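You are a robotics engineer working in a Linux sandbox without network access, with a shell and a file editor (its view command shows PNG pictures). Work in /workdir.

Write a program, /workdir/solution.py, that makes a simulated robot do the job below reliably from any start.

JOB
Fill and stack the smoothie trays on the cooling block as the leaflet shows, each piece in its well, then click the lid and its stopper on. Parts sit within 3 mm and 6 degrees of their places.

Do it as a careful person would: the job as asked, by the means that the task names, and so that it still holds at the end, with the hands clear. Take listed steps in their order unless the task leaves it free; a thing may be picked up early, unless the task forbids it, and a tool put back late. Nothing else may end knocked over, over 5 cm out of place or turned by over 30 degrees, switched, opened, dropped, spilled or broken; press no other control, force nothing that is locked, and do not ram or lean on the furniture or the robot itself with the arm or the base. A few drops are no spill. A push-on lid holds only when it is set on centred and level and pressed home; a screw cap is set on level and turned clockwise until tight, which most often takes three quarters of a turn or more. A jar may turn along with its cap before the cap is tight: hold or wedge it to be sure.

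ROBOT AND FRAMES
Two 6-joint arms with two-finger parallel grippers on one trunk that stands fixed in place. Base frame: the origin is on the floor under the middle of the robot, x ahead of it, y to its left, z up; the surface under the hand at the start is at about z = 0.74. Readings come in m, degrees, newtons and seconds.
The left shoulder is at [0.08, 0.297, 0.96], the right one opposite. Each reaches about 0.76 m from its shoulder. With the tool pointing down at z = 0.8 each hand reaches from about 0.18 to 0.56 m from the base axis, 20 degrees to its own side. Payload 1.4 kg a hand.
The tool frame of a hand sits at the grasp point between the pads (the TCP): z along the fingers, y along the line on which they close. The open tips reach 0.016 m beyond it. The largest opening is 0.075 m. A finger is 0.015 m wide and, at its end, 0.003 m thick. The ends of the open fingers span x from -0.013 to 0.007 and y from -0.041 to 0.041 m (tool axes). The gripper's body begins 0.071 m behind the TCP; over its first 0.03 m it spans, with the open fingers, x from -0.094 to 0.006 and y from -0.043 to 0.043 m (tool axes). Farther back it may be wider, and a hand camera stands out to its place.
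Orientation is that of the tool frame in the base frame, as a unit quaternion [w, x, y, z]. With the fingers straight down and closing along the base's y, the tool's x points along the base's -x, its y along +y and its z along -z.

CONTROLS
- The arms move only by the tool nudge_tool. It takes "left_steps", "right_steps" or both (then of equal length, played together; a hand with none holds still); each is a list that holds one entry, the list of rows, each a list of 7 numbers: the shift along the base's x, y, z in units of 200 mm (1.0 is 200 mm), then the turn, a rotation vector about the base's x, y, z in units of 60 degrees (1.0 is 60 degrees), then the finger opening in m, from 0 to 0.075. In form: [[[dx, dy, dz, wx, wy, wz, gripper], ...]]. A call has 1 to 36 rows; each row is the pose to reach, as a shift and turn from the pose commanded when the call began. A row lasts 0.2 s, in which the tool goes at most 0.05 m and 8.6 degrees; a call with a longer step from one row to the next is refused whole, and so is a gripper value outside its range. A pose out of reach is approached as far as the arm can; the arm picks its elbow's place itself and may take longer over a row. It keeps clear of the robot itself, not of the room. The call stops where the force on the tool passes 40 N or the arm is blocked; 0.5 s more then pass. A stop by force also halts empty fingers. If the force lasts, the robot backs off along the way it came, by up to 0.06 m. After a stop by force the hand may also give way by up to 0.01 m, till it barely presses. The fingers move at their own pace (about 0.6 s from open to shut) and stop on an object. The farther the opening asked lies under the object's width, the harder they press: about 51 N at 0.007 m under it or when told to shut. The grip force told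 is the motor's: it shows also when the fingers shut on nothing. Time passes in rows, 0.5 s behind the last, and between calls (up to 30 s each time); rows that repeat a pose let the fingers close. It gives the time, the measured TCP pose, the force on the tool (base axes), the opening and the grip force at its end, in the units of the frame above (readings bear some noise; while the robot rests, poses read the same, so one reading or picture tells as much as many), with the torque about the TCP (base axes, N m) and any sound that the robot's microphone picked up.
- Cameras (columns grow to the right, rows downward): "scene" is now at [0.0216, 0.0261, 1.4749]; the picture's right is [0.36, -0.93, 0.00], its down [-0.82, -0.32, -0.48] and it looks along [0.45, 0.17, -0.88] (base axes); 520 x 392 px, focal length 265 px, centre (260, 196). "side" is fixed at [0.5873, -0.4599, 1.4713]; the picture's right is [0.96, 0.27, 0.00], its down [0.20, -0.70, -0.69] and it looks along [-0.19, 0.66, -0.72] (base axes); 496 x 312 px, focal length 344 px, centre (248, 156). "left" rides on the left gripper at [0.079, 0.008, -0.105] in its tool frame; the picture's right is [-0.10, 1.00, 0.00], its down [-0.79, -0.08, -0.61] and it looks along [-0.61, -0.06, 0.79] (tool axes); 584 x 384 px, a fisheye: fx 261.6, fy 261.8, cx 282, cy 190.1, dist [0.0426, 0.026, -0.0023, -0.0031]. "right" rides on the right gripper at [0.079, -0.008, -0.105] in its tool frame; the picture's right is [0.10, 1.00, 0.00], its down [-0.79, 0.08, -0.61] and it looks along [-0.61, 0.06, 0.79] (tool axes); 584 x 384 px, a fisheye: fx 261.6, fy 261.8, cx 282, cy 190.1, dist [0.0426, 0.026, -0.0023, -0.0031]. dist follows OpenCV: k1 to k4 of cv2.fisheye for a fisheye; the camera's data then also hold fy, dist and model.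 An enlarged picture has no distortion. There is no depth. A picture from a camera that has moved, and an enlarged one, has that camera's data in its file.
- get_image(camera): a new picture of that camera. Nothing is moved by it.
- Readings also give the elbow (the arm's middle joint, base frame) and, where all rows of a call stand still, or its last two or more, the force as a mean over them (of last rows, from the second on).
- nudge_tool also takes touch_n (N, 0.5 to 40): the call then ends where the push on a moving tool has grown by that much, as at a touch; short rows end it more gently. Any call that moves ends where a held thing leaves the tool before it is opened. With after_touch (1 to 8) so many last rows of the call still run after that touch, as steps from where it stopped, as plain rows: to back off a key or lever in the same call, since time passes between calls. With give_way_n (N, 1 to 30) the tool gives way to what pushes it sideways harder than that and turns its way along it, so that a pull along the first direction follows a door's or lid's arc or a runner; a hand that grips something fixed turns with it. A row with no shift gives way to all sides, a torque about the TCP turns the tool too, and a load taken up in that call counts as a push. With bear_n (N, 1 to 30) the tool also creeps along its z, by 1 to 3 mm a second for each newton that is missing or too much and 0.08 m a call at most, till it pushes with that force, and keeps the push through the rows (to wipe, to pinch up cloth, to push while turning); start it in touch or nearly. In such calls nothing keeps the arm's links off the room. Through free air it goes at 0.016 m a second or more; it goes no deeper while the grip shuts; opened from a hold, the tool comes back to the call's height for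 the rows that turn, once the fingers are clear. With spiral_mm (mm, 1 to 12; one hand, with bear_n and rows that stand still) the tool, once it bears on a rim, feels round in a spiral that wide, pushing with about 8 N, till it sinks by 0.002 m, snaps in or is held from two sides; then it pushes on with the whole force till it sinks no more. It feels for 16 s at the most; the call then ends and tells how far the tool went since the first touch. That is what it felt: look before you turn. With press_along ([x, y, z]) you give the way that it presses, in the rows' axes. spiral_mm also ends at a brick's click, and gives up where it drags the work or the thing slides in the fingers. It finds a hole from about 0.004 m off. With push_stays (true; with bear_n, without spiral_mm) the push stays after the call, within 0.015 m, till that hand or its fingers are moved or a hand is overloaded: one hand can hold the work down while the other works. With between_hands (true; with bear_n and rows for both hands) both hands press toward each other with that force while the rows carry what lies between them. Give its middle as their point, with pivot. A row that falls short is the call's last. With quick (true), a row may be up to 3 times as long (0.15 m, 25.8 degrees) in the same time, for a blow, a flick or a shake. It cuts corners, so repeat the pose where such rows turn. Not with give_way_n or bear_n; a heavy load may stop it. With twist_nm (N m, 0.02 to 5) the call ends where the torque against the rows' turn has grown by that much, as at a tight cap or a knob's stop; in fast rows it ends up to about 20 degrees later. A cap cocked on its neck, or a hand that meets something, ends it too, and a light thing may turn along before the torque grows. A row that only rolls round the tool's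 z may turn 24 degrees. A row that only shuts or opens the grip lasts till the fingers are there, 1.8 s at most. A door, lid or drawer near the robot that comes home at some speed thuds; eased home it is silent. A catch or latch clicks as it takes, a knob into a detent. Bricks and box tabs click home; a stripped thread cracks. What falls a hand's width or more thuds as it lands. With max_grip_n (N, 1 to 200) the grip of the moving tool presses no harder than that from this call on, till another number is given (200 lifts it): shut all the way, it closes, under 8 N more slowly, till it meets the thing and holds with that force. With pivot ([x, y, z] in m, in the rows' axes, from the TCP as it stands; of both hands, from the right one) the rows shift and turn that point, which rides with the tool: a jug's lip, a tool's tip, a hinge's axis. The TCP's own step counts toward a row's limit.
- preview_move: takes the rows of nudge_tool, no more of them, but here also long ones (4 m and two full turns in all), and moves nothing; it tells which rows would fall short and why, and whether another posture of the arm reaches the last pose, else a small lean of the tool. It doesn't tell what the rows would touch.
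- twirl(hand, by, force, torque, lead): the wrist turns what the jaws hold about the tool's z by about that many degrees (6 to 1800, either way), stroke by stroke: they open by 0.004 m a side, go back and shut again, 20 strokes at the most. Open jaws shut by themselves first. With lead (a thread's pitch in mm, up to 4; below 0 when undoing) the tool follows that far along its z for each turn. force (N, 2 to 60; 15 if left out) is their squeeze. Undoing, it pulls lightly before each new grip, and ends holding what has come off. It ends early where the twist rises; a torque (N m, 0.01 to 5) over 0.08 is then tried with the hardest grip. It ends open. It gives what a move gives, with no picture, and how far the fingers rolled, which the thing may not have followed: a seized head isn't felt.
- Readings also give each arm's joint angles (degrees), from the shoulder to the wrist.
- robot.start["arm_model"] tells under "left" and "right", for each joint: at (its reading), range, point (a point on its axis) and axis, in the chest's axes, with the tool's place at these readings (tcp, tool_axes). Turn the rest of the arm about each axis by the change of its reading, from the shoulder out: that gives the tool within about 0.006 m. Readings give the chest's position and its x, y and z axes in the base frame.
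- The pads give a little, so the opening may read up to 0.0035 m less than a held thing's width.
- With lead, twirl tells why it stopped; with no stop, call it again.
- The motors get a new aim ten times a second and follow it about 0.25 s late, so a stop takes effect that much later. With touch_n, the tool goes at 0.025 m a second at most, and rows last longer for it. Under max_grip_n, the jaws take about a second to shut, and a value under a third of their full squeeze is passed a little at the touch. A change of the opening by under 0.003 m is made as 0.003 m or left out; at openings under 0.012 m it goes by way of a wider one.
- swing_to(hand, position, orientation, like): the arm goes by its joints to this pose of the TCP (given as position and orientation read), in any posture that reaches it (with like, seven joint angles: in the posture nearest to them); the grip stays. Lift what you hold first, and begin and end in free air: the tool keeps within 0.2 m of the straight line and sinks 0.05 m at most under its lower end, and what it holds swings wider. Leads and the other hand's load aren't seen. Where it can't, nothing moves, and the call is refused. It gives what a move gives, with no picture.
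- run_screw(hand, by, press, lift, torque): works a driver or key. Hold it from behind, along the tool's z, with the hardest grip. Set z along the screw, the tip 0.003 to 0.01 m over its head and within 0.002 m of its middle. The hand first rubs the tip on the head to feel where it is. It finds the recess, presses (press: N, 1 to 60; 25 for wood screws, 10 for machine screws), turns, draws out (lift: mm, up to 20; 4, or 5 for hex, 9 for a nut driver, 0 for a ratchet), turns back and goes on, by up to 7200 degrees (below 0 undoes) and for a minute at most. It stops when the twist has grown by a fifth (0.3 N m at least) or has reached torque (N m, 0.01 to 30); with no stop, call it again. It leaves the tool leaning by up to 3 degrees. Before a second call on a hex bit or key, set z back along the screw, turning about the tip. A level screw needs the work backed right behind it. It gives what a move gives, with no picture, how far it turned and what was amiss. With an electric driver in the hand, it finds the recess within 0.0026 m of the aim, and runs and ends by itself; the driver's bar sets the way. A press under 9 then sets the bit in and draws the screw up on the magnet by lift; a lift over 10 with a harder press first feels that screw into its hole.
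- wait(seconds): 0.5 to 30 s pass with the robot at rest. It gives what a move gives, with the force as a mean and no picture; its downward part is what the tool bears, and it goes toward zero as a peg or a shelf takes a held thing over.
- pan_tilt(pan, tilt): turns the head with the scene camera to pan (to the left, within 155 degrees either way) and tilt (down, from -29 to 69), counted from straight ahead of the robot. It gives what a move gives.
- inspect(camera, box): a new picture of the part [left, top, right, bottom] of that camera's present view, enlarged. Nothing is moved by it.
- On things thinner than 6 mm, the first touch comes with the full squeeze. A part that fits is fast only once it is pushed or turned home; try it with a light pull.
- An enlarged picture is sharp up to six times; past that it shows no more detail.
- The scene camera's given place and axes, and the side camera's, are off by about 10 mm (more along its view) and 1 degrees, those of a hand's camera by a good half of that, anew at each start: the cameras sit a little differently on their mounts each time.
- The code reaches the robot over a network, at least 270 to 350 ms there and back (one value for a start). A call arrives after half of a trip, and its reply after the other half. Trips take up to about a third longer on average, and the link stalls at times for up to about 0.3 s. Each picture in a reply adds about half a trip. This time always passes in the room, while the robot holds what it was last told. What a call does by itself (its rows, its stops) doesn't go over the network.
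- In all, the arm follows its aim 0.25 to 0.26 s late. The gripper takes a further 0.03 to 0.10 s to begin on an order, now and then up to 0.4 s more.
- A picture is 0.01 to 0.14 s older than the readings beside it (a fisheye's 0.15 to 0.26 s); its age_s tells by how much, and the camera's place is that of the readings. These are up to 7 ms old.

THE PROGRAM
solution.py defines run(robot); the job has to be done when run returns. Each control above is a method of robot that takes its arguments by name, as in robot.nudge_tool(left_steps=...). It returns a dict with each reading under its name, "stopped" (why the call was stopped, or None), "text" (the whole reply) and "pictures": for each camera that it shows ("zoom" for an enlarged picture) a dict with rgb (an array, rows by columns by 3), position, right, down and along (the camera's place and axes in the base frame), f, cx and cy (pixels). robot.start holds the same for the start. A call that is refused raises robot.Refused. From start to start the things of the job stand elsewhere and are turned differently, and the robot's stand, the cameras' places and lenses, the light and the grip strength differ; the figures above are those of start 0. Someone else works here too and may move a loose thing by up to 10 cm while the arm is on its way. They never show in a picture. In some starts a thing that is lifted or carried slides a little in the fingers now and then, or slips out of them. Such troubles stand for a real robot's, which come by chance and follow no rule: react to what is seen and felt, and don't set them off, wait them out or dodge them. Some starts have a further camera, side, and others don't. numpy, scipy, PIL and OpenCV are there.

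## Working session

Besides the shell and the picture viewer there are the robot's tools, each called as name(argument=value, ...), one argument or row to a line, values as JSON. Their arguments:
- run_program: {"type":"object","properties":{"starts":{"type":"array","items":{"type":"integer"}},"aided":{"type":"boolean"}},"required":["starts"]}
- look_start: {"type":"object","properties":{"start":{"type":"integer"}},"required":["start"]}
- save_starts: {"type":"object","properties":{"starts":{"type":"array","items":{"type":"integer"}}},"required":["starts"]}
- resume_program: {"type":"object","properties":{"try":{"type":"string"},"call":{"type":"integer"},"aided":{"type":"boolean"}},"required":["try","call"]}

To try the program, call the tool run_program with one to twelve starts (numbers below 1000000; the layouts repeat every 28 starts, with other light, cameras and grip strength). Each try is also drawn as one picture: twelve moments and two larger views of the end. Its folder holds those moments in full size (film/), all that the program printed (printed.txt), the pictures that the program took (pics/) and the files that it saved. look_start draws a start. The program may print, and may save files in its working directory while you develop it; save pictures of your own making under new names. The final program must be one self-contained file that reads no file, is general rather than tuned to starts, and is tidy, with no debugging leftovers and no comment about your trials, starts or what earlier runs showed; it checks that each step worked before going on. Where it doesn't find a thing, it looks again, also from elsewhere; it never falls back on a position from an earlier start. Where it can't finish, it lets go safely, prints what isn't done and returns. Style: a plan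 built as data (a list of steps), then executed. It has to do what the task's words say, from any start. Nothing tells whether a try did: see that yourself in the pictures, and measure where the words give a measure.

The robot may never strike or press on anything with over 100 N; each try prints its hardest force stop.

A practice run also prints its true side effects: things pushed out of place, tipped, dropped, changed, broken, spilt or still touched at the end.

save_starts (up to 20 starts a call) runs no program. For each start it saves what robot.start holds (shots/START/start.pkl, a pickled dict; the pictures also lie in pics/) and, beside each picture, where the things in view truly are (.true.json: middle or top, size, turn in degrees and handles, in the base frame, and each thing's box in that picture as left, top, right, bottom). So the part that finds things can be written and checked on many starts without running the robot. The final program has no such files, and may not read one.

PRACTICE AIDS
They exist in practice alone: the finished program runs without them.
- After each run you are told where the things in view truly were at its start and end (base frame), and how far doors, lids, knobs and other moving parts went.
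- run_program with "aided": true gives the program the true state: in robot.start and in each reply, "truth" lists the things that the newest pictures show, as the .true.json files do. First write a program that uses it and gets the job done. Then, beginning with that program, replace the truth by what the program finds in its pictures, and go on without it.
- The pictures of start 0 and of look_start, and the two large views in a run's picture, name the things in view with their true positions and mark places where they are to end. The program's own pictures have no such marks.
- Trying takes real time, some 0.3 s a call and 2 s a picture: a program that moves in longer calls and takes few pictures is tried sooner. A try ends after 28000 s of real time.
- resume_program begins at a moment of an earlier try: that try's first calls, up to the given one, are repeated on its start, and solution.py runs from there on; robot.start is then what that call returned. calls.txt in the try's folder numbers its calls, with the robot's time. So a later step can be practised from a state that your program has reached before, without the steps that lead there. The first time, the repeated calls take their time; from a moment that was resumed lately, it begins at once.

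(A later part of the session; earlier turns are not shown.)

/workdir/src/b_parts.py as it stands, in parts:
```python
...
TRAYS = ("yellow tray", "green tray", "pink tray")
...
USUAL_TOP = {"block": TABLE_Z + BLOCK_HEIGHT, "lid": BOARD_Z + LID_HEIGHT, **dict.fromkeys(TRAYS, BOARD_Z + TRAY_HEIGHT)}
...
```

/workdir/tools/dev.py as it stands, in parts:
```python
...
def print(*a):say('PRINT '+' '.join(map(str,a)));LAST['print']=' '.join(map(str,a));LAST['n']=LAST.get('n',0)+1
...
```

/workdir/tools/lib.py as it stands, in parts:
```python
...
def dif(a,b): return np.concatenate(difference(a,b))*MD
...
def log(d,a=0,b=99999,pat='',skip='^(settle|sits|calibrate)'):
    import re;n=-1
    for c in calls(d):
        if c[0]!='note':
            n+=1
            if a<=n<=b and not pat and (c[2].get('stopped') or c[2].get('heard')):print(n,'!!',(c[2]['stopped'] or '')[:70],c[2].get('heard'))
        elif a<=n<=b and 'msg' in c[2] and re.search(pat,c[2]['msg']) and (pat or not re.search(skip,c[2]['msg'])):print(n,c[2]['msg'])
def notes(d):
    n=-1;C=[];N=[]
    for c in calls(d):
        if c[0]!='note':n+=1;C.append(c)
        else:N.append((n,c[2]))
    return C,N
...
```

View /workdir/v/a.png

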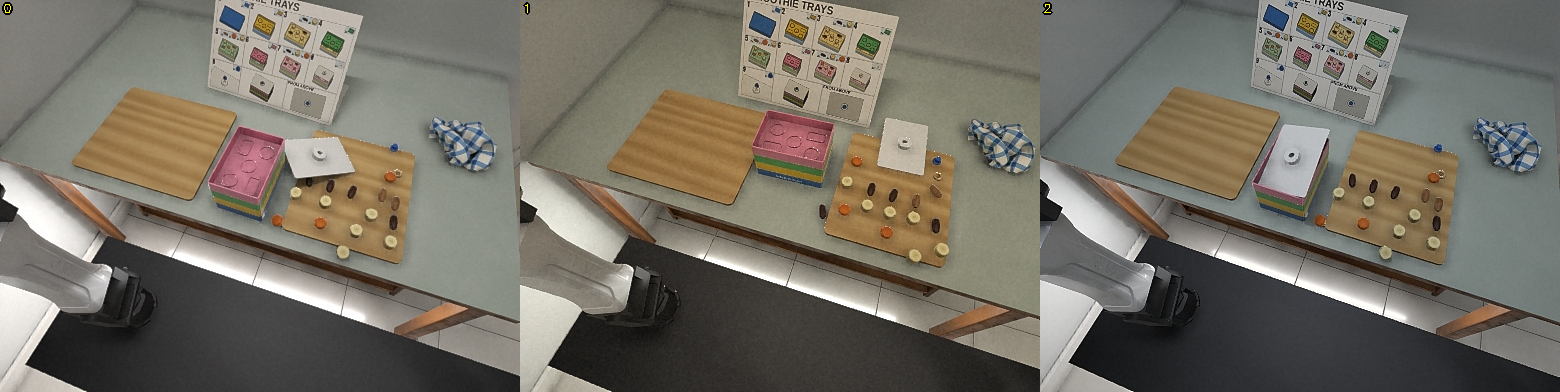

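```bash
cd /workdir; tools/r <<'E'
from t19 import *
log('055_start464',196,312,'^(nest|choose|PRINT|appr|carr|push \[.* -6|press|watch|lowered h -1)')
print()
log('055_start465',272,350,'^(nest|choose|PRINT|appr|carr|push|press|watch|lowered)')
E
```

```text
197 choose right lid at [452.2 -70.2 767.4] yaw 148 tilt 7.5 cost 13.2 w 0.038 lean 7 on None
200 approach right lid at [451.5 -69.5 767.6] yaw 148 tilt 7.5 cost 14.5 w 0.038 lean 8 on None
211 carried to [481.5 -160.0 757.0] yaw 90 tilt 0.0 lean 0
223 choose right lid at [483.1 -159.6 755.8] yaw 90 tilt 0.2 cost 4.3 w 0.038 lean 15 on 1.6
226 approach right lid at [483.0 -159.1 756.9] yaw 90 tilt 0.4 cost 2.3 w 0.038 lean 15 on 1.6
234 carried to [348.0 89.5 866.9] yaw -162 tilt 0.1 lean 15
236 watch_hold grey sup 0.47 d [1.7 0.2 -2.4 0.6 -0.2 -0.2]
236 nest pink sup 0.66 d [-0.0 -0.1 -0.0 0.0 -0.0 -0.0]
241 watch_hold grey sup 0.49 d [1.4 0.3 -1.5 0.4 -0.2 -0.0]
242 lowered h -1.0 miss 0.8 off [-0.8 -0.3 -0.2 0.3 -0.3 -0.0]
243 lowered h -1.0 miss 2.0 off [-0.6 -1.4 -2.4 -0.9 0.4 0.3]
245 push [-0.7 -1.3 -6.0] moved [-3.0 -3.6 -2.0 -1.4 0.7 0.1]
252 press False calls 7
253 PRINT lid on the pink tray: the lid did not click
259 carried to [348.8 86.2 866.8] yaw -163 tilt 0.0 lean 15
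261 watch_hold grey sup 0.50 d [0.6 0.5 -2.9 0.2 0.0 -0.1]
261 nest pink sup 0.52 d [-0.0 0.3 0.0 0.0 -0.0 0.1]
265 watch_hold grey sup 0.55 d [2.1 -0.8 -1.9 0.4 -1.2 -0.1]
269 lowered h -1.0 miss 0.8 off [-0.1 0.4 0.1 0.7 -0.5 -0.0]
270 lowered h -1.0 miss 1.9 off [0.5 -2.3 -2.3 0.5 0.0 -0.7]
272 push [-1.2 0.7 -6.0] moved [-6.1 1.0 -3.1 0.9 2.5 0.3]
277 push [-0.0 -0.0 -32.0] moved [-1.6 -2.6 -6.4 -0.9 0.6 0.1]
279 press False calls 7
280 PRINT lid on the pink tray: the lid did not click
286 carried to [348.3 87.4 866.9] yaw -163 tilt 0.1 lean 14
288 watch_hold grey sup 0.47 d [1.4 0.3 -2.3 0.2 -0.7 0.0]
288 nest pink sup 0.56 d [-0.0 0.2 0.0 0.0 -0.0 0.1]
294 watch_hold grey sup 0.51 d [1.9 -0.2 -1.3 0.5 -1.2 0.1]
297 lowered h -1.0 miss 0.9 off [0.8 0.4 -1.1 0.4 -0.3 -0.2]
298 lowered h -1.0 miss 3.6 off [-2.9 1.7 -1.4 0.5 0.0 0.2]
300 push [1.3 -0.7 -6.0] moved [4.2 -2.8 -4.0 -2.1 -2.4 -0.1]
305 press True calls 5

274 choose left lid at [495.1 -62.9 754.6] yaw 90 tilt 0.1 cost 4.2 w 0.038 lean 23 on 1.7
278 approach left lid at [495.8 -61.5 755.1] yaw 90 tilt 0.2 cost 4.3 w 0.038 lean 22 on 1.7
290 carried to [442.8 145.6 866.5] yaw 107 tilt 0.1 lean 22
292 watch_hold grey sup 0.57 d [0.6 0.8 -1.2 0.0 -0.6 -0.1]
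292 nest pink sup 0.53 d [-0.0 -0.1 0.0 -0.0 -0.0 -0.0]
296 lowered h 10.0 miss 0.7 off [0.5 -0.4 10.1 0.1 0.1 -0.0]
298 watch_hold grey sup 0.53 d [1.2 1.5 -1.0 -0.7 -0.8 0.1]
302 lowered h -1.0 miss 1.1 off [-1.3 0.1 -0.2 -0.3 -0.6 -0.1]
303 lowered h -1.0 miss 0.8 off [-0.1 0.3 -2.8 0.1 0.3 0.0]
304 push [-2.0 1.0 0.0] moved [-2.1 0.9 0.4 0.2 0.5 0.0]
305 push [-1.3 0.7 -6.0] moved [-2.6 0.9 -1.8 0.8 2.0 0.1]
306 push [-0.0 -0.0 -8.0] moved [0.7 0.4 -0.5 0.1 0.3 0.1]
307 push [-0.0 -0.0 -14.0] moved [-0.7 0.2 -1.4 0.1 0.3 0.1]
308 push [-0.0 -0.0 -20.0] moved [-0.7 0.2 -1.7 0.2 0.6 0.1]
309 push [-0.0 -0.0 -26.0] moved [-1.9 0.9 -3.1 0.3 0.7 0.0]
310 push [-0.0 -0.0 -32.0] moved [-2.1 0.7 -4.9 0.2 0.8 -0.0]
311 push [-0.0 -0.0 -37.0] moved [0.0 0.0 0.0 -0.0 -0.0 -0.0]
312 push [0.0 0.0 0.0] moved [7.3 -2.5 10.4 -0.6 -2.0 0.1]
312 press False calls 7
313 PRINT lid on the pink tray: the lid did not click
318 carried to [442.8 145.6 866.5] yaw 107 tilt 0.1 lean 21
320 watch_hold grey sup 0.65 d [1.6 0.8 -1.0 -0.3 -0.1 -0.0]
320 nest pink sup 0.69 d [-1.0 0.7 -0.0 -0.0 -0.0 -0.1]
322 lowered h 10.0 miss 1.4 off [-1.5 0.1 9.8 0.3 1.5 0.3]
324 watch_hold grey sup 0.59 d [0.3 0.8 -1.1 0.2 -0.5 0.0]
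328 lowered h -1.0 miss 1.2 off [-1.3 0.2 -1.8 0.0 0.2 0.1]
329 lowered h -1.0 miss 0.6 off [-0.3 -0.4 -1.3 -0.1 0.1 0.1]
330 push [-1.0 -2.0 0.0] moved [-3.4 -4.8 1.8 -1.0 0.5 -0.6]
331 push [-0.7 -1.3 -6.0] moved [-5.1 -3.7 -2.6 -1.6 1.6 -0.6]
332 push [-0.0 -0.0 -8.0] moved [-0.1 0.1 -0.7 0.0 0.1 0.0]
333 push [-0.0 -0.0 -14.0] moved [-1.1 0.5 -1.2 0.1 0.3 0.0]
334 push [-0.0 -0.0 -20.0] moved [-1.0 0.5 -0.8 0.1 0.3 0.0]
335 push [-0.0 -0.0 -26.0] moved [-3.4 1.3 -5.3 0.3 0.9 -0.0]
336 push [-0.0 -0.0 -32.0] moved [-1.1 0.2 -2.5 0.1 0.4 -0.0]
337 push [-0.0 -0.0 -37.0] moved [-0.6 0.3 -0.7 0.1 0.2 0.0]
338 push [0.0 0.0 0.0] moved [7.5 -1.9 10.4 -0.8 -1.9 0.2]
338 press False calls 7
339 PRINT lid on the pink tray: the lid did not click
344 carried to [442.8 145.6 866.5] yaw 107 tilt 0.1 lean 21
346 watch_hold grey sup 0.53 d [1.0 0.7 -1.3 -0.8 -0.9 -0.0]
346 nest pink sup 0.65 d [-0.7 -0.1 -0.0 -0.0 -0.0 -0.0]
348 lowered h 10.0 miss 0.9 off [0.1 0.6 10.8 0.1 0.3 0.1]
350 watch_hold grey sup 0.63 d [0.9 1.6 -1.5 -0.3 0.1 -0.1]<stdin>:2: SyntaxWarning: invalid escape sequence '\['
```

```bash
cd /workdir; cat > tools/t45.py <<'E'
# head's depth bias on the lid
from t19 import *
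for d in sorted(glob.glob('runs/05[45]*')):
    d=d[5:];C,N=notes(d)
    st=[k['state'] for n,k in N if k.get('who')=='survey'][1];T={t[0]:t[1] for t in st['things']}
    cal=[dif(k['pose'],k['start']) for n,k in N if k.get('who')=='calibrate' and k['colour']=='grey']
    W={c:np.array([dif(k['pose'],k['start'])[:3] for n,k in N if k.get('who')=='watch_hold' and (k['colour']=='grey')==c and k['sup']>.3]).reshape(-1,3) for c in (True,False)}
    side={k['state']['held'][0] for n,k in N if 'state' in k and k['state']['held'] and k['state']['held'][1]=='lid' and k['msg'].startswith('lowered h -1')}
    print(d[4:],'z-nominal',*[f"{k[:3]} {(T[k][2,3]-USUAL_TOP[k])*1e3:+.1f}" for k in ('lid','block',*TRAYS)],'| watch lid',W[True].mean(0) if len(W[True]) else '',side,'trays',W[False].mean(0),'noclick',sum('did not click' in k.get('msg','') and 'lid did' in k['msg'] for n,k in N))
E
tools/r tools/t45.py
```

```text
start438 z-nominal lid -0.7 blo +0.2 yel -2.0 gre -0.4 pin +0.1 | watch lid [ 1.54 -0.73 -2.  ] {'right'} trays [-0.77  0.81  0.45] noclick 0
start439 z-nominal lid -0.1 blo -0.4 yel -0.1 gre -0.2 pin -0.2 | watch lid [-0.34 -1.13  0.52] set() trays [ 0.89 -0.21  0.07] noclick 0
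start440 z-nominal lid -0.5 blo +0.6 yel -1.6 gre -0.0 pin -0.2 | watch lid [-0.15  0.75 -0.26] {'left'} trays [-0.19 -0.22 -0.3 ] noclick 0
start441 z-nominal lid -0.2 blo +0.1 yel -0.7 gre -0.4 pin -0.2 | watch lid [-2.28  1.11  0.11] {'left'} trays [-0.93  0.79  0.83] noclick 0
start444 z-nominal lid +0.0 blo -0.2 yel +0.1 gre -0.1 pin -0.2 | watch lid [-0.07  0.55  0.2 ] {'right'} trays [1.08 0.12 1.05] noclick 0
start446 z-nominal lid +0.3 blo -0.1 yel +0.2 gre +0.3 pin +0.2 | watch lid [ 0.12 -1.28  0.53] {'left'} trays [ 0.89 -0.32  0.39] noclick 0
start449 z-nominal lid -0.7 blo +0.4 yel -0.1 gre +0.1 pin -0.4 | watch lid [-1.84 -0.06  2.08] {'left'} trays [ 0.48  0.35 -0.08] noclick 0
start455 z-nominal lid -1.4 blo -0.5 yel -0.3 gre -0.2 pin -0.2 | watch lid [-0.56  0.14  0.28] {'left'} trays [0.03 0.57 0.08] noclick 0
start439 z-nominal lid -0.6 blo -0.5 yel +0.1 gre -0.4 pin -0.5 | watch lid  set() trays [1.15 0.26 0.05] noclick 0
start461 z-nominal lid +1.7 blo +0.1 yel +0.5 gre -0.9 pin -0.5 | watch lid  set() trays [ 0.62 -0.16 -0.14] noclick 0
start462 z-nominal lid +2.1 blo +0.0 yel -0.4 gre +0.2 pin -0.2 | watch lid [-1.37  1.04  2.36] {'left'} trays [ 0.92  0.32 -0.32] noclick 0
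start463 z-nominal lid -1.7 blo +0.8 yel +0.3 gre -0.3 pin +0.1 | watch lid [ 1.5  -0.97 -2.18] {'right'} trays [-0.15  0.17  1.02] noclick 0
start464 z-nominal lid -1.2 blo +0.1 yel +0.1 gre +0.2 pin +0.0 | watch lid [ 1.53  0.05 -2.05] {'right'} trays [0.45 0.59 0.78] noclick 2
start465 z-nominal lid -2.2 blo -0.2 yel -0.1 gre +0.5 pin -0.2 | watch lid [ 0.75  0.86 -1.07] {'left'} trays [-0.6  -0.1   0.31] noclick 4
start466 z-nominal lid -2.1 blo +0.2 yel -2.6 gre -0.2 pin -0.3 | watch lid [ 0.85 -0.87 -1.97] {'right'} trays [-0.38  0.04  0.96] noclick 0
start467 z-nominal lid -0.5 blo +0.0 yel -0.2 gre +0.2 pin -0.0 | watch lid  set() trays [-0.17  0.01  0.54] noclick 0
start468 z-nominal lid -1.1 blo +0.7 yel -1.5 gre +0.0 pin +0.1 | watch lid [ 0.2  -0.32  1.06] {'left'} trays [-0.61 -0.73 -0.19] noclick 0
start469 z-nominal lid +0.3 blo -0.1 yel +0.1 gre -0.5 pin -0.1 | watch lid  set() trays [-0.63  0.29 -0.22] noclick 0
```

```bash
cd /workdir && ls && wc -l src/*.py && ls tools | head -80
```

```text
pics
runs
shots
solution.py
solution_048.py
solution_051.py
src
src_046
src_051
src_053
start0
states.pkl
tools
v
   110 src/a_base.py
   144 src/b_parts.py
   311 src/c_vision.py
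   120 src/d_chain.py
   243 src/e_arm.py
   381 src/f_room.py
   245 src/g_plan.py
   496 src/h_skills.py
    50 src/y_steps.py
  2100 total
build.py
col.py
dev.py
e1.py
e2.py
e3.py
e4.py
e5.py
e6.py
e7.py
e8.py
ed.py
grade.py
kin0.py
lib.py
lint.py
mont.py
r
rec.py
summ.py
t1.py
t10.py
t11.py
t12.py
t13.py
t14.py
t15.py
t16.py
t17.py
t18.py
t19.py
t2.py
t20.py
t21.py
t22.py
t23.py
t24.py
t25.py
t26.py
t27.py
t28.py
t29.py
t3.py
t30.py
t31.py
t32.py
t33.py
t34.py
t4.py
t40.py
t41.py
t42.py
t43.py
t44.py
t45.py
t5.py
t6.py
t7.py
t8.py
t9.py
v0.py
x1.py
x10.py
x11.py
x12.py
x2.py
x3.py
x4.py
x5.py
x6.py
x7.py
x8.py
x9.py
```

```bash
cd /workdir && cat src/a_base.py src/b_parts.py
```

```text
"""Fill and stack the smoothie trays on the cooling block, then click the lid and its stopper on.

The head camera finds the parts by fitting their shapes to picture edges. Each arm is calibrated
against those parts with its hand camera, and every grasp and placement is aimed and checked by sight.
Poses are 4x4 matrices; lengths are in metres and angles in radians unless a name says otherwise.
"""
from collections import Counter, namedtuple
from contextlib import suppress
from dataclasses import dataclass, field
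from itertools import product

import cv2
import numpy as np
from numpy.linalg import inv, norm
from scipy import ndimage
from scipy.optimize import least_squares
from scipy.spatial.transform import Rotation

DEG = np.pi / 180
X, Y, Z = np.eye(3)


class Setback(Exception):
    """A step did not work out; it may be tried again after a fresh look."""


# ---------------------------------------------------------------- geometry

def rotation(vectors):
    vectors = np.array(vectors, float)
    return Rotation.from_rotvec(vectors.reshape(-1, 3)).as_matrix().reshape(*vectors.shape, 3)


def rotvec(matrix):
    return Rotation.from_matrix(matrix[..., :3, :3]).as_rotvec()


def frame(position=(0, 0, 0), axes=np.eye(3)):
    pose = np.zeros((*np.broadcast_shapes(np.shape(position)[:-1], np.shape(axes)[:-2]), 4, 4))
    pose[..., :3, :3], pose[..., :3, 3], pose[..., 3, 3] = axes, position, 1
    return pose


def turn(axis, angle):
    return frame(axes=rotation(np.multiply.outer(angle, axis)))


def moved(pose, shift=(0, 0, 0), spin=(0, 0, 0)):
    """The pose shifted, and turned about its own origin, in the outer frame's axes."""
    return frame(pose[..., :3, 3] + shift, rotation(spin) @ pose[..., :3, :3])


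def difference(target, pose):
    """The shift and spin that take pose to target."""
    return target[..., :3, 3] - pose[..., :3, 3], rotvec(target @ inv(pose))


def transform(pose, points):
    shift = pose[:3, 3] if pose.ndim == 2 else pose[..., None, :3, 3]
    return np.asarray(points) @ np.swapaxes(pose[..., :3, :3], -1, -2) + shift


def tilt_of(pose):
    return np.arccos(np.clip(np.abs(pose[..., 2, 2]), 0, 1))


def yaw_of(pose):
    return np.arctan2(pose[1, 0], pose[0, 0])


def level(position, yaw=0.0):
    return frame(position, rotation(Z * yaw))


def unit(vectors):
    return vectors / np.maximum(norm(vectors, axis=-1, keepdims=True), 1e-12)


def circle(radius, z, centre=(0, 0), count=24):
    """Points and outward normals of a level circle."""
    angles = np.arange(count) * 2 * np.pi / count
    normals = np.c_[np.cos(angles), np.sin(angles), np.zeros(count)]
    return normals * radius + [*centre, z], normals


def rectangle(half, corner, z, centre=(0, 0), spacing=0.005):
    """Points and outward normals of the straight sides of a level rectangle with rounded corners."""
    points, normals = [], []
    for normal in (X, Y, -X, -Y):
        along = np.cross(Z, normal)
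        length = np.abs(along[:2]) @ half - corner
        for step in np.linspace(-length, length, int(2 * length / spacing) + 1):
            points.append(normal * (np.abs(normal[:2]) @ half) + along * step + [*centre, z])
            normals.append(normal)
    return np.array(points), np.array(normals)


def lathe(profile, count=24):
    return np.vstack([circle(radius, z, count=count)[0] for radius, z in profile])


def box(low, high):
    return np.array(list(product(*zip(low, high))), float)


def tiles(low, high, size=0.04):
    """A box cut into smaller ones, side by side."""
    xs, ys = (np.linspace(low[k], high[k], int((high[k] - low[k]) / size) + 2) for k in (0, 1))
    return [box((xs[i], ys[j], low[2]), (xs[i + 1], ys[j + 1], high[2]))
            for i, j in product(range(len(xs) - 1), range(len(ys) - 1))]

# ---------------------------------------------------------------- the parts

TABLE_Z = 0.74
BOARD_Z = TABLE_Z + 0.010
RIM_HALF = np.array([0.090, 0.0625])
WALL = 0.003
BLOCK_HEIGHT = 0.030
TRAY_HEIGHT = 0.036
TRAY_PITCH = 0.031
WELL_RIDGE_Z, WELL_FLOOR_Z = -0.0253, -0.0286
WELLS = {"middle": (0, 0), "round 1": (-0.052, 0.027), "round 2": (0.052, -0.027),
         "long 1": (0.050, 0.029), "long 2": (-0.050, -0.029)}
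LID_HEIGHT = 0.007
KNOB_RADIUS, KNOB_HEIGHT, HOLE_RADIUS = 0.019, 0.014, 0.0062

# Each material lies along a streak in (log R/G, log G/B), counted from the table's colour: end, end, width.
COLOURS = {
    "grey": ((-0.01, 0.01), (0.08, -0.06), 0.05),
    "wood": ((0.16, 0.22), (0.29, 0.48), 0.035),
    "banana": ((0.08, 0.17), (0.14, 0.42), 0.04),
    "nut": ((0.27, 0.22), (0.42, 0.41), 0.04),
    "apricot": ((0.56, 0.48), (0.68, 1.08), 0.08),
    "date": ((0.22, 0.0), (0.46, 0.12), 0.055),
    "pink": ((0.30, -0.13), (0.75, -0.24), 0.08),
    "yellow": ((0.22, 0.72), (0.33, 1.85), 0.08),
    "green": ((-0.20, 0.20), (-0.67, 0.66), 0.09),
    "blue": ((-0.20, -0.33), (-0.80, -0.62), 0.12),
}


@dataclass(eq=False)
class Shape:
    """A part's look: convex solids seen by their outline, and level edges that are bright on their inner side."""
    colour: str
    radius: float
    solids: list = field(default_factory=list)
    edges: list = field(default_factory=list)
    roughness: float = 0.00018

    @property
    def middle(self):
        corners = np.vstack(self.solids)
        return (corners.min(0) + corners.max(0)) / 2


def inward(edge):
    return edge[0], -edge[1]


def rim_edges():
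    return [rectangle(RIM_HALF, 0.008, 0), inward(rectangle(RIM_HALF - WALL, 0.006, 0))]


def well_edges():
    edges = []
    for name, centre in WELLS.items():
        if name.startswith("long"):
            edges += [rectangle((0.0240, 0.0140), 0.006, WELL_RIDGE_Z, centre, 0.007),
                      inward(rectangle((0.0218, 0.0118), 0.004, WELL_RIDGE_Z, centre, 0.007))]
        else:
            edges += [circle(0.0194, WELL_RIDGE_Z, centre, 16), inward(circle(0.0172, WELL_RIDGE_Z, centre, 16))]
    return edges


def mirrored(profile):
    return profile + [(radius, -z) for radius, z in profile if z]


OBLONG = np.array([(x, size * side * y, size * z) for side in (1, -1)
                   for size, x in mirrored([(1, 0), (0.96, 0.006), (0.82, 0.0146), (0.39, 0.020)])
                   for y, z in mirrored([(0.010, 0.0005), (0.0072, 0.0055), (0.003, 0.008)])])
SHAPES = {
    "block": Shape("blue", 0.11, edges=rim_edges()),
    "yellow tray": Shape("yellow", 0.11, edges=rim_edges() + well_edges()),
    "green tray": Shape("green", 0.11, edges=rim_edges() + well_edges()),
    "pink tray": Shape("pink", 0.11, edges=rim_edges() + well_edges()),
    "lid": Shape("grey", 0.11, edges=[rectangle(RIM_HALF, 0.008, 0, spacing=0.003), circle(KNOB_RADIUS, KNOB_HEIGHT - 0.001),
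                                      inward(circle(HOLE_RADIUS, KNOB_HEIGHT - 0.0008))]),
    "banana": Shape("banana", 0.018, [lathe(mirrored([(0.0149, 0.0077), (0.0132, 0.010)]))],
                    [circle(0.0148, 0.0077, count=40), circle(0.0132, 0.010, count=60)], 0.0004),
    "apricot": Shape("apricot", 0.017, [lathe(mirrored([(0.015, 0.001), (0.0143, 0.0038), (0.0108, 0.008)]))], [], 0.0003),
    "date": Shape("date", 0.021, [OBLONG * [1, 0.955, 1]], [], 0.0003),
    "nut": Shape("nut", 0.021, [OBLONG * 1.005], [], 0.0003),
    "stopper": Shape("blue", 0.016, [lathe([(0.011, 0), (0.011, 0.00325), (0.00725, 0.0053)]),
                                     lathe([(0.00725, 0.003), (0.0069, 0.0153), (0.0061, 0.016)]),
                                     lathe([(0.0046, -0.0053), (0.0059, -0.0041), (0.0059, 0.001)])]),
}
KNOB_RINGS = [circle(radius, z, count=60) for radius, z in ((KNOB_RADIUS, -KNOB_HEIGHT), (KNOB_RADIUS, -0.0014), (0.0176, 0), (0.0073, 0))]
KNOB = Shape("grey", KNOB_RADIUS, edges=KNOB_RINGS + [inward(ring) for ring in KNOB_RINGS], roughness=0.00012)
TRAYS = ("yellow tray", "green tray", "pink tray")
PIECES = ("banana", "apricot", "date", "nut")
SMALL = (*PIECES, "stopper")
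LONG = ("date", "nut")
ROUND = ("banana", "apricot", "stopper")
TOPPLED = 48 * DEG
TOPPLED_REST = {"banana": [79], "apricot": [75], "date": [64], "nut": [64], "stopper": [40, 109]}


def tray_body(height, floor_z):
    (long, short), body = RIM_HALF, tiles((*-RIM_HALF, -height), (*RIM_HALF, floor_z))
    walls = tiles((-long, short - WALL, floor_z), (long, short, 0)) + tiles((long - WALL, -short, floor_z), (long, short, 0))
    return body + walls + [wall * [-1, -1, 1] for wall in walls]


# The room that each part takes up, as convex solids.
BODIES = {
    **{kind: SHAPES[kind].solids for kind in PIECES},
    "stopper": SHAPES["stopper"].solids + [lathe([(0.005, -0.0063), (0.006, 0)])],
    **{kind: tray_body(TRAY_HEIGHT, WELL_FLOOR_Z) for kind in TRAYS},
    "block": tray_body(BLOCK_HEIGHT, -0.0055),
    "lid": tiles((*-RIM_HALF, -LID_HEIGHT), (*RIM_HALF, 0)) + [lathe([(KNOB_RADIUS, 0), (KNOB_RADIUS, KNOB_HEIGHT)])],
    "holder": [lathe([(0.011, -0.004), (0.011, 0.004)])],
}

# Cross-sections of a finger in the tool frame: z, least x, greatest x, inner and outer face beyond the pad.
FINGER = np.array([(0.016, -0.0054, 0.0060, 0.0, 0.00275), (-0.0118, -0.0298, 0.0065, 0.00016, 0.0074),
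                   (-0.044, -0.058, 0.0070, 0.00036, 0.0204), (-0.058, -0.092, 0.0070, 0.0004, 0.027)])
TIPS = np.array([0, 0, 0.016])
WIDEST = 0.075
PALM = box((-0.094, -0.047, -0.087), (0.007, 0.047, -0.054))
HAND_CAMERA = lathe([(0.0, -0.092), (0.021, -0.098), (0.026, -0.115)], 8) + 0.079 * X


def finger_solids(gap, sections=FINGER):
    rings = [[(x, gap / 2 + y, z) for x in (low, high) for y in faces] for z, low, high, *faces in sections]
    return [np.vstack(pair) * [1, side, 1] for pair in zip(rings, rings[1:]) for side in (1, -1)]


# ---------------------------------------------------------------- the surroundings

BOARD_HALF = np.array([0.164, 0.144])
TRAY_BOARD_HALF, TRAY_BOARD_OFFSET = np.array([0.166, 0.187]), (-0.006, 0.568, 0)
BOARD_TO_TABLE_EDGE = 0.040
USUAL_TOP = {"block": TABLE_Z + BLOCK_HEIGHT, "lid": BOARD_Z + LID_HEIGHT, **dict.fromkeys(TRAYS, BOARD_Z + TRAY_HEIGHT)}
FLOOR_Z = {"block": -0.0055, **dict.fromkeys(TRAYS, WELL_FLOOR_Z), "lid": 0.0}
RISE = {"block": 0.0, **dict.fromkeys(TRAYS, TRAY_PITCH), "lid": 0.004}
FOOT = {**dict.fromkeys(TRAYS, 0.005), "lid": 0.003, "stopper": 0.0053}
HEAD_POSES = [(18, 58), (-25, 55), (50, 55)]

# The plate that carries the arms, and the leaflet that leans back behind the board (from the board's middle).
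PLATE_EDGE, PLATE_TOP = 0.16, 0.87
PLATE = box((-0.2, -0.42, TABLE_Z), (PLATE_EDGE, 0.42, PLATE_TOP))
LEAFLET = [box((0.185 + 0.54 * z, 0.05, z), (0.2 + 0.54 * z, 0.49, z + 0.02)) for z in np.arange(0, 0.3, 0.02)]
```

```bash
cd /workdir && cat src/c_vision.py
```

```text
# ---------------------------------------------------------------- seeing

Fit = namedtuple("Fit", "pose support covariance")


def chroma(rgb):
    logs = np.log(rgb + 8)
    return logs[..., :2] - logs[..., 1:]


def colour_distance(tone, colour):
    start, end, width = COLOURS[colour]
    streak = np.subtract(end, start)
    offset = tone - start
    share = np.clip(offset @ streak / (streak @ streak), 0, 1)
    return norm(offset - share[..., None] * streak, axis=-1) / width


def closeness(distance, tolerance=1.3):
    return 1 / (1 + (distance / tolerance) ** 4)


class View:
    """An enlarged (distortion-free) picture, its camera's pose and the table's colour in that camera."""

    def __init__(self, picture, pose, cast):
        self.rgb = cv2.GaussianBlur(picture["rgb"].astype(np.float32), (0, 0), 0.7)
        self.focal = picture["f"]
        self.centre = np.array([picture["cx"], picture["cy"]]) - 0.5
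        self.pose = pose
        self.cast = cast
        self.hidden = np.zeros(self.rgb.shape[:2], bool)

    def project(self, points):
        local = transform(inv(self.pose), points)
        return local[..., :2] / np.maximum(local[..., 2:], 0.005) * self.focal + self.centre

    def rays(self, pixels):
        flat = (np.asarray(pixels, float) - self.centre) / self.focal
        return np.concatenate([flat, np.ones_like(flat[..., :1])], -1) @ self.pose[:3, :3].T

    def on_plane(self, pixels, z):
        rays = self.rays(pixels)
        return self.pose[:3, 3] + rays * (z - self.pose[2, 3]) / rays[..., 2:]

    def scale(self, point):
        """Pixels per metre at a point."""
        return self.focal / max(transform(inv(self.pose), point)[2], 0.03)

    def shows(self, pixels):
        height, width = self.hidden.shape
        columns, rows = np.round(pixels).astype(int).T
        inside = (columns > 2) & (rows > 2) & (columns < width - 3) & (rows < height - 3)
        return inside & ~self.hidden[rows.clip(0, height - 1), columns.clip(0, width - 1)]

    def sample(self, pixels):
        return cv2.remap(self.rgb, pixels.astype(np.float32), None, cv2.INTER_LINEAR, borderMode=cv2.BORDER_REPLICATE)

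    def likeness(self, rgb, colour):
        return closeness(colour_distance(chroma(rgb) - self.cast, colour))

    def unlikeness(self, rgb, colour):
        """The distance from a colour, counting less in deep shadow."""
        if colour == "dark":
            return np.zeros(rgb.shape[:-1])
        return colour_distance(chroma(rgb) - self.cast, colour) / np.hypot(1, 45 / (rgb.mean(-1) + 8))

    def mask(self, colour, blur=0.8):
        return (self.likeness(cv2.GaussianBlur(self.rgb, (0, 0), blur), colour) > 0.5) & ~self.hidden

    def cover(self, solids, pose=np.eye(4)):
        """The pixels that convex solids at this pose take up."""
        covered = np.zeros(self.hidden.shape, np.uint8)
        for solid in solids:
            pixels = np.round(self.project(transform(pose, solid)).clip(-3e4, 3e4)).astype(np.int32)
            cv2.fillConvexPoly(covered, cv2.convexHull(pixels), 1)
        return covered > 0


def outline_samples(view, solids, pose, spacing):
    """Points along the joint outline of convex solids, with their outward normals in the picture."""
    hulls = []
    for solid in solids:
        corners = transform(pose, solid)
        pixels = view.project(corners)
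        order = cv2.convexHull(pixels.astype(np.float32), returnPoints=False)[:, 0]
        sides = np.roll(pixels[order], -1, 0) - pixels[order]
        hulls.append((corners[order], pixels[order], unit(sides[:, ::-1] * [1, -1]), norm(sides, axis=1)))
    points, normals = [], []
    for hull in hulls:
        corners, _, outward, lengths = hull
        ends = np.cumsum(lengths)
        marks = np.arange(0, ends[-1], max(spacing * view.scale(pose[:3, 3]), 1.5))
        side = np.searchsorted(ends, marks, "right")
        share = ((ends[side] - marks) / lengths[side])[:, None]
        spots = corners[side] * share + np.roll(corners, -1, 0)[side] * (1 - share)
        free = np.ones(len(spots), bool)
        for other in hulls:
            if other is not hull:
                free &= ((view.project(spots)[:, None] - other[1]) * other[2]).sum(-1).max(1) > 1
        points.append(spots[free])
        normals.append(outward[side][free])
    return np.vstack(points), np.vstack(normals)


def edge_samples(view, edges, pose):
    """Points along level edges that no wall hides, with their outward normals in the picture."""
    local, outward = (np.vstack(part) for part in zip(*edges))
    eye = inv(pose)[:3] @ view.pose[:, 3]
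    at_rim = local + (eye - local) * (local[:, 2:] / (local[:, 2:] - eye[2]))
    seen = (local[:, 2] >= 0) | (np.abs(at_rim[:, :2]) < RIM_HALF - 2 * WALL).all(1)
    local, outward = local[seen], outward[seen]
    pixels = view.project(transform(pose, local))
    along = unit(view.project(transform(pose, local + 1e-4 * np.cross(outward, Z))) - pixels)
    return transform(pose, local), along[:, ::-1] * [1, -1]


def samples(view, shape, pose):
    if not shape.solids:
        return edge_samples(view, shape.edges, pose)
    found = [outline_samples(view, shape.solids, pose, 0.0012)]
    facing = unit(view.pose[:3, 3] - pose[:3, 3]) @ pose[:3, 2]
    if shape.edges and abs(facing) > 0.35:
        found.append(edge_samples(view, shape.edges, pose @ turn(X, np.pi * (facing < 0))))
    return [np.vstack(part) for part in zip(*found)]


def edge_candidates(view, shape, pixels, normals, reach, flank, keep=5):
    """For each sample the likeliest offsets of the shape's edge along its normal, and their weights."""
    steps = np.linspace(-reach, reach, int(np.clip(4 * reach, 17, 101)))
    spots = pixels[:, None] + normals[:, None] * steps[:, None]
    along = normals[:, None, ::-1] * [1, -1]

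    def colour_at(step):
        return sum(view.sample(spots + step * normals[:, None] + side * flank * along) for side in (-0.8, 0, 0.8)) / 3

    before, behind = colour_at(-0.8), colour_at(0.8)
    slope = norm(before - behind, axis=-1)
    rise, fall = slope - np.roll(slope, 1, 1), slope - np.roll(slope, -1, 1)
    peaks = (rise >= 0) & (fall > 0)
    peaks[:, [0, -1]] = False
    inner, outer = colour_at(-flank)[peaks], colour_at(flank)[peaks]
    inner_off, outer_off = view.unlikeness(inner, shape.colour), view.unlikeness(outer, shape.colour)
    contrast = 1 - 0.92 * closeness(outer_off)
    if shape.edges:
        contrast = np.maximum(contrast, (before - behind).sum(-1)[peaks] > 0)
    elif shape.colour == "dark":
        beyond = np.minimum(outer, colour_at(3 * flank)[peaks])
        contrast = np.tanh(((beyond - inner).mean(-1).clip(0) / (0.25 * view.rgb[::8, ::8].mean())) ** 2)
    weights = np.zeros(slope.shape)
    weights[peaks] = (np.tanh((slope[peaks] / (0.05 * inner.mean(-1) + 2)) ** 2)
                      * closeness(inner_off, np.hypot(1.3, 0.4 * outer_off)) * contrast)
    offsets = steps + peaks * (steps[1] - steps[0]) * 0.5 * (rise - fall) / (np.abs(rise + fall) + 1e-6)
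    best = np.argsort(-weights, axis=1)[:, :keep]
    return np.take_along_axis(offsets, best, 1), np.take_along_axis(weights, best, 1)


def edge_terms(view, shape, pose, reach):
    """What one view offers to a fit: how each edge sample moves with the pose, and its candidates."""
    points, normals = samples(view, shape, pose)
    pixels = view.project(points)
    shown = view.shows(pixels)
    if shown.sum() < 8:
        return None
    points, normals, pixels = points[shown], normals[shown], pixels[shown]
    scale = view.scale(pose[:3, 3])
    by_shift = np.stack([((view.project(points + 1e-5 * axis) - pixels) * normals).sum(1) for axis in (X, Y, Z)], 1) * 1e5
    jacobian = np.hstack([by_shift, np.cross(points - pose[:3, 3], by_shift)])
    noise = max(0.5, scale * shape.roughness)
    reach = max(reach * scale, 4 * noise)
    flank = 3.5 if shape.solids else np.clip(0.0008 * scale, 1.5, 3.5)
    offsets, weights = edge_candidates(view, shape, pixels, normals, reach, flank)
    return jacobian, normals, offsets, weights, reach, noise


def best_change(terms, stiffness, gone, guesses):
    """From several guesses, climb to the change of pose that brings most samples onto a candidate edge."""
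    changes = guesses
    for width in np.geomspace(0.35, 0.08, 8):
        system, pull, support = np.diag(stiffness)[None], -stiffness * gone, 0
        for jacobian, offsets, weights, reach, noise in terms:
            sigma = max(width * reach, noise)
            near = weights * np.exp(-0.5 * np.minimum(((offsets - (changes @ jacobian.T)[..., None]) / sigma) ** 2, 60))
            total = near.sum(-1) + 1e-9
            trust = total / (total + 0.3) / (2 * sigma) ** 2
            system = system + jacobian.T @ (jacobian * trust[..., None])
            pull = pull + (trust * (near * offsets).sum(-1) / total) @ jacobian
            support = support + near.max(-1).mean(-1) / len(terms)
        changes = np.linalg.solve(system, pull[..., None])[..., 0]
    best = np.argmax(support - 0.005 * (gone + changes) ** 2 @ stiffness)
    return changes[best], float(support[best]), system[best]


def fit(views, shape, start, spread, reach, slack=0.0015):
    """Fit a shape's pose to the edges in some views.

    spread: how far the pose may lie from start (three shifts, three spins); reach: how far edges are sought;
    slack: how far the views after the first may be displaced. support is the share of edges that were found.
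    """
    pose, count = start, 4 + 2 * len(views)
    spread = np.r_[spread, [slack] * (count - 6)]
    lever = np.r_[1, 1, 1, [shape.radius] * 3, [1] * (count - 6)]
    step, support, system = np.zeros(count), 0.0, None
    scatter = np.random.default_rng(0).normal(size=(24, count)) * (np.arange(24) > 0)[:, None]
    for reach in [reach * 0.4 ** k for k in range(6) if k < 2 or reach * 0.4 ** k > 0.0007] + [0]:
        terms = []
        for index, view in enumerate(views):
            centre, shift = view.centre, np.zeros((2, count))
            if index:
                shift[:, 4 + 2 * index:6 + 2 * index] = view.scale(pose[:3, 3]) * np.eye(2)
            view.centre = centre + shift @ step
            term = edge_terms(view, shape, pose, reach)
            view.centre = centre
            if term:
                terms.append((np.pad(term[0], ((0, 0), (0, count - 6))) + term[1] @ shift, *term[2:]))
        if not terms:
            return Fit(pose, 0.0, np.diag(spread[:6] ** 2))
        guesses = scatter[:24 if reach > 0.0025 else 1] * np.minimum(spread, 0.4 * reach / lever)
        gone = np.r_[np.concatenate(difference(pose, start)), step[6:]]
        change, support, system = best_change(terms, spread ** -2, gone, guesses)
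        pose, step = moved(pose, change[:3], change[3:6]), step + change
    return Fit(pose, support, inv(system)[:6, :6])


def support_of(found):
    return found.support


def freedom(shift, tilt, yaw, height=None):
    return np.array([shift, shift, shift if height is None else height, tilt * DEG, tilt * DEG, yaw * DEG])


def blobs(mask, opening=3):
    """The pixels of each patch of a mask, largest first."""
    disc = cv2.getStructuringElement(cv2.MORPH_ELLIPSE, (opening, opening))
    labels, _ = ndimage.label(cv2.morphologyEx(mask.astype(np.uint8), cv2.MORPH_OPEN, disc))
    found = [np.argwhere(labels[window] == index + 1)[:, ::-1] + [window[1].start, window[0].start]
             for index, window in enumerate(ndimage.find_objects(labels))]
    return sorted(found, key=len, reverse=True)


def match_box(view, pixels, top_z, depth):
    """The level pose of a tray-sized box that best covers these pixels, and their overlap."""
    patch = np.zeros(view.hidden.shape, bool)
    patch[pixels[:, 1], pixels[:, 0]] = True
    patch = ndimage.binary_fill_holes(patch)

    def overlap(guess):
        covered = view.cover([box((*-RIM_HALF, -depth), (*RIM_HALF, 0))], level((*guess[:2], top_z), guess[2]))
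        return (covered & patch).sum() / (covered | patch).sum()

    middle = view.on_plane(pixels.mean(0), top_z - depth / 2)
    best = max((np.r_[middle[:2], yaw] for yaw in np.arange(0, 180, 10) * DEG), key=overlap)
    for step in (0.008, 0.008, 0.004, 0.004, 0.002, 0.002):
        for axis in (X, Y, 10 * Z):
            best = max((best, best + step * axis, best - step * axis), key=overlap)
    return level((*best[:2], top_z), best[2]), overlap(best)


def from_above(view, centre, half, z, cell):
    """The picture laid onto a level square of the world (rows along y, columns along x), and its points."""
    steps = np.arange(-half, half + cell / 2, cell)
    points = np.stack([*np.meshgrid(centre[0] + steps, centre[1] + steps), np.full((len(steps),) * 2, z)], -1)
    return view.sample(view.project(points)), points


def lid_guesses(view, centre, half, z, cell=0.0025, count=4):
    """Level poses at which a bright, colourless rectangle of the lid's size stands out."""
    rgb, points = from_above(view, centre, half, z, cell)
    pale = np.log(rgb.min(-1) + 8) + 0.2 * view.likeness(rgb, "grey")
    pale[~view.shows(view.project(points).reshape(-1, 2)).reshape(pale.shape)] = np.median(pale)
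    long, short = np.round(RIM_HALF / cell).astype(int)
    found = []
    for degrees in range(0, 180, 3):
        warp = cv2.getRotationMatrix2D(((len(pale) - 1) / 2,) * 2, degrees, 1)
        turned = cv2.warpAffine(pale, warp, pale.shape, borderMode=cv2.BORDER_REPLICATE)
        score = 1
        for axis, offset, window in ((1, long, (1, 2 * short)), (0, short, (2 * long, 1))):
            drop = np.roll(turned, 1, axis) - np.roll(turned, -1, axis)
            for sign in (1, -1):
                side = cv2.blur(np.tanh(sign * drop / 0.15), window).clip(0, 1)
                score = score * (0.1 + np.roll(side, -sign * offset, axis))
        _, best, _, spot = cv2.minMaxLoc(score)
        column, row = np.round(cv2.invertAffineTransform(warp) @ [*spot, 1]).astype(int).clip(0, len(pale) - 1)
        found.append((best, level(points[row, column], degrees * DEG)))
    return [pose for _, pose in sorted(found, key=lambda entry: -entry[0])[:count]]


def commonest_tone(tones, tone):
    """The densest spot among the tones around the given one."""
    for width in np.geomspace(0.08, 0.02, 16):
        tone = np.average(tones, 0, np.exp(-0.5 * (norm(tones - tone, axis=1) / width) ** 2) + 1e-12)
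    return tone


def cast_like(view, overview):
    """The table's colour in one camera, from the places that a camera of known cast sees too."""
    height, width = view.hidden.shape
    pixels = np.mgrid[4:width:8, 4:height:8].reshape(2, -1).T
    pixels = pixels[view.shows(pixels)]
    others = overview.project(view.on_plane(pixels, BOARD_Z))
    here, there = view.sample(pixels[None])[0], overview.sample(others[None])[0]
    plain = overview.shows(others) & (overview.likeness(there, "grey") > 0.5) & (here.max(1) < 250)
    return overview.cast + commonest_tone(chroma(here[plain]) - chroma(there[plain]), np.zeros(2))


def camera_pose(picture):
    axes = np.c_[picture["right"], picture["down"], picture["along"]]
    return frame(picture["position"], rotation(rotvec(axes)))
```

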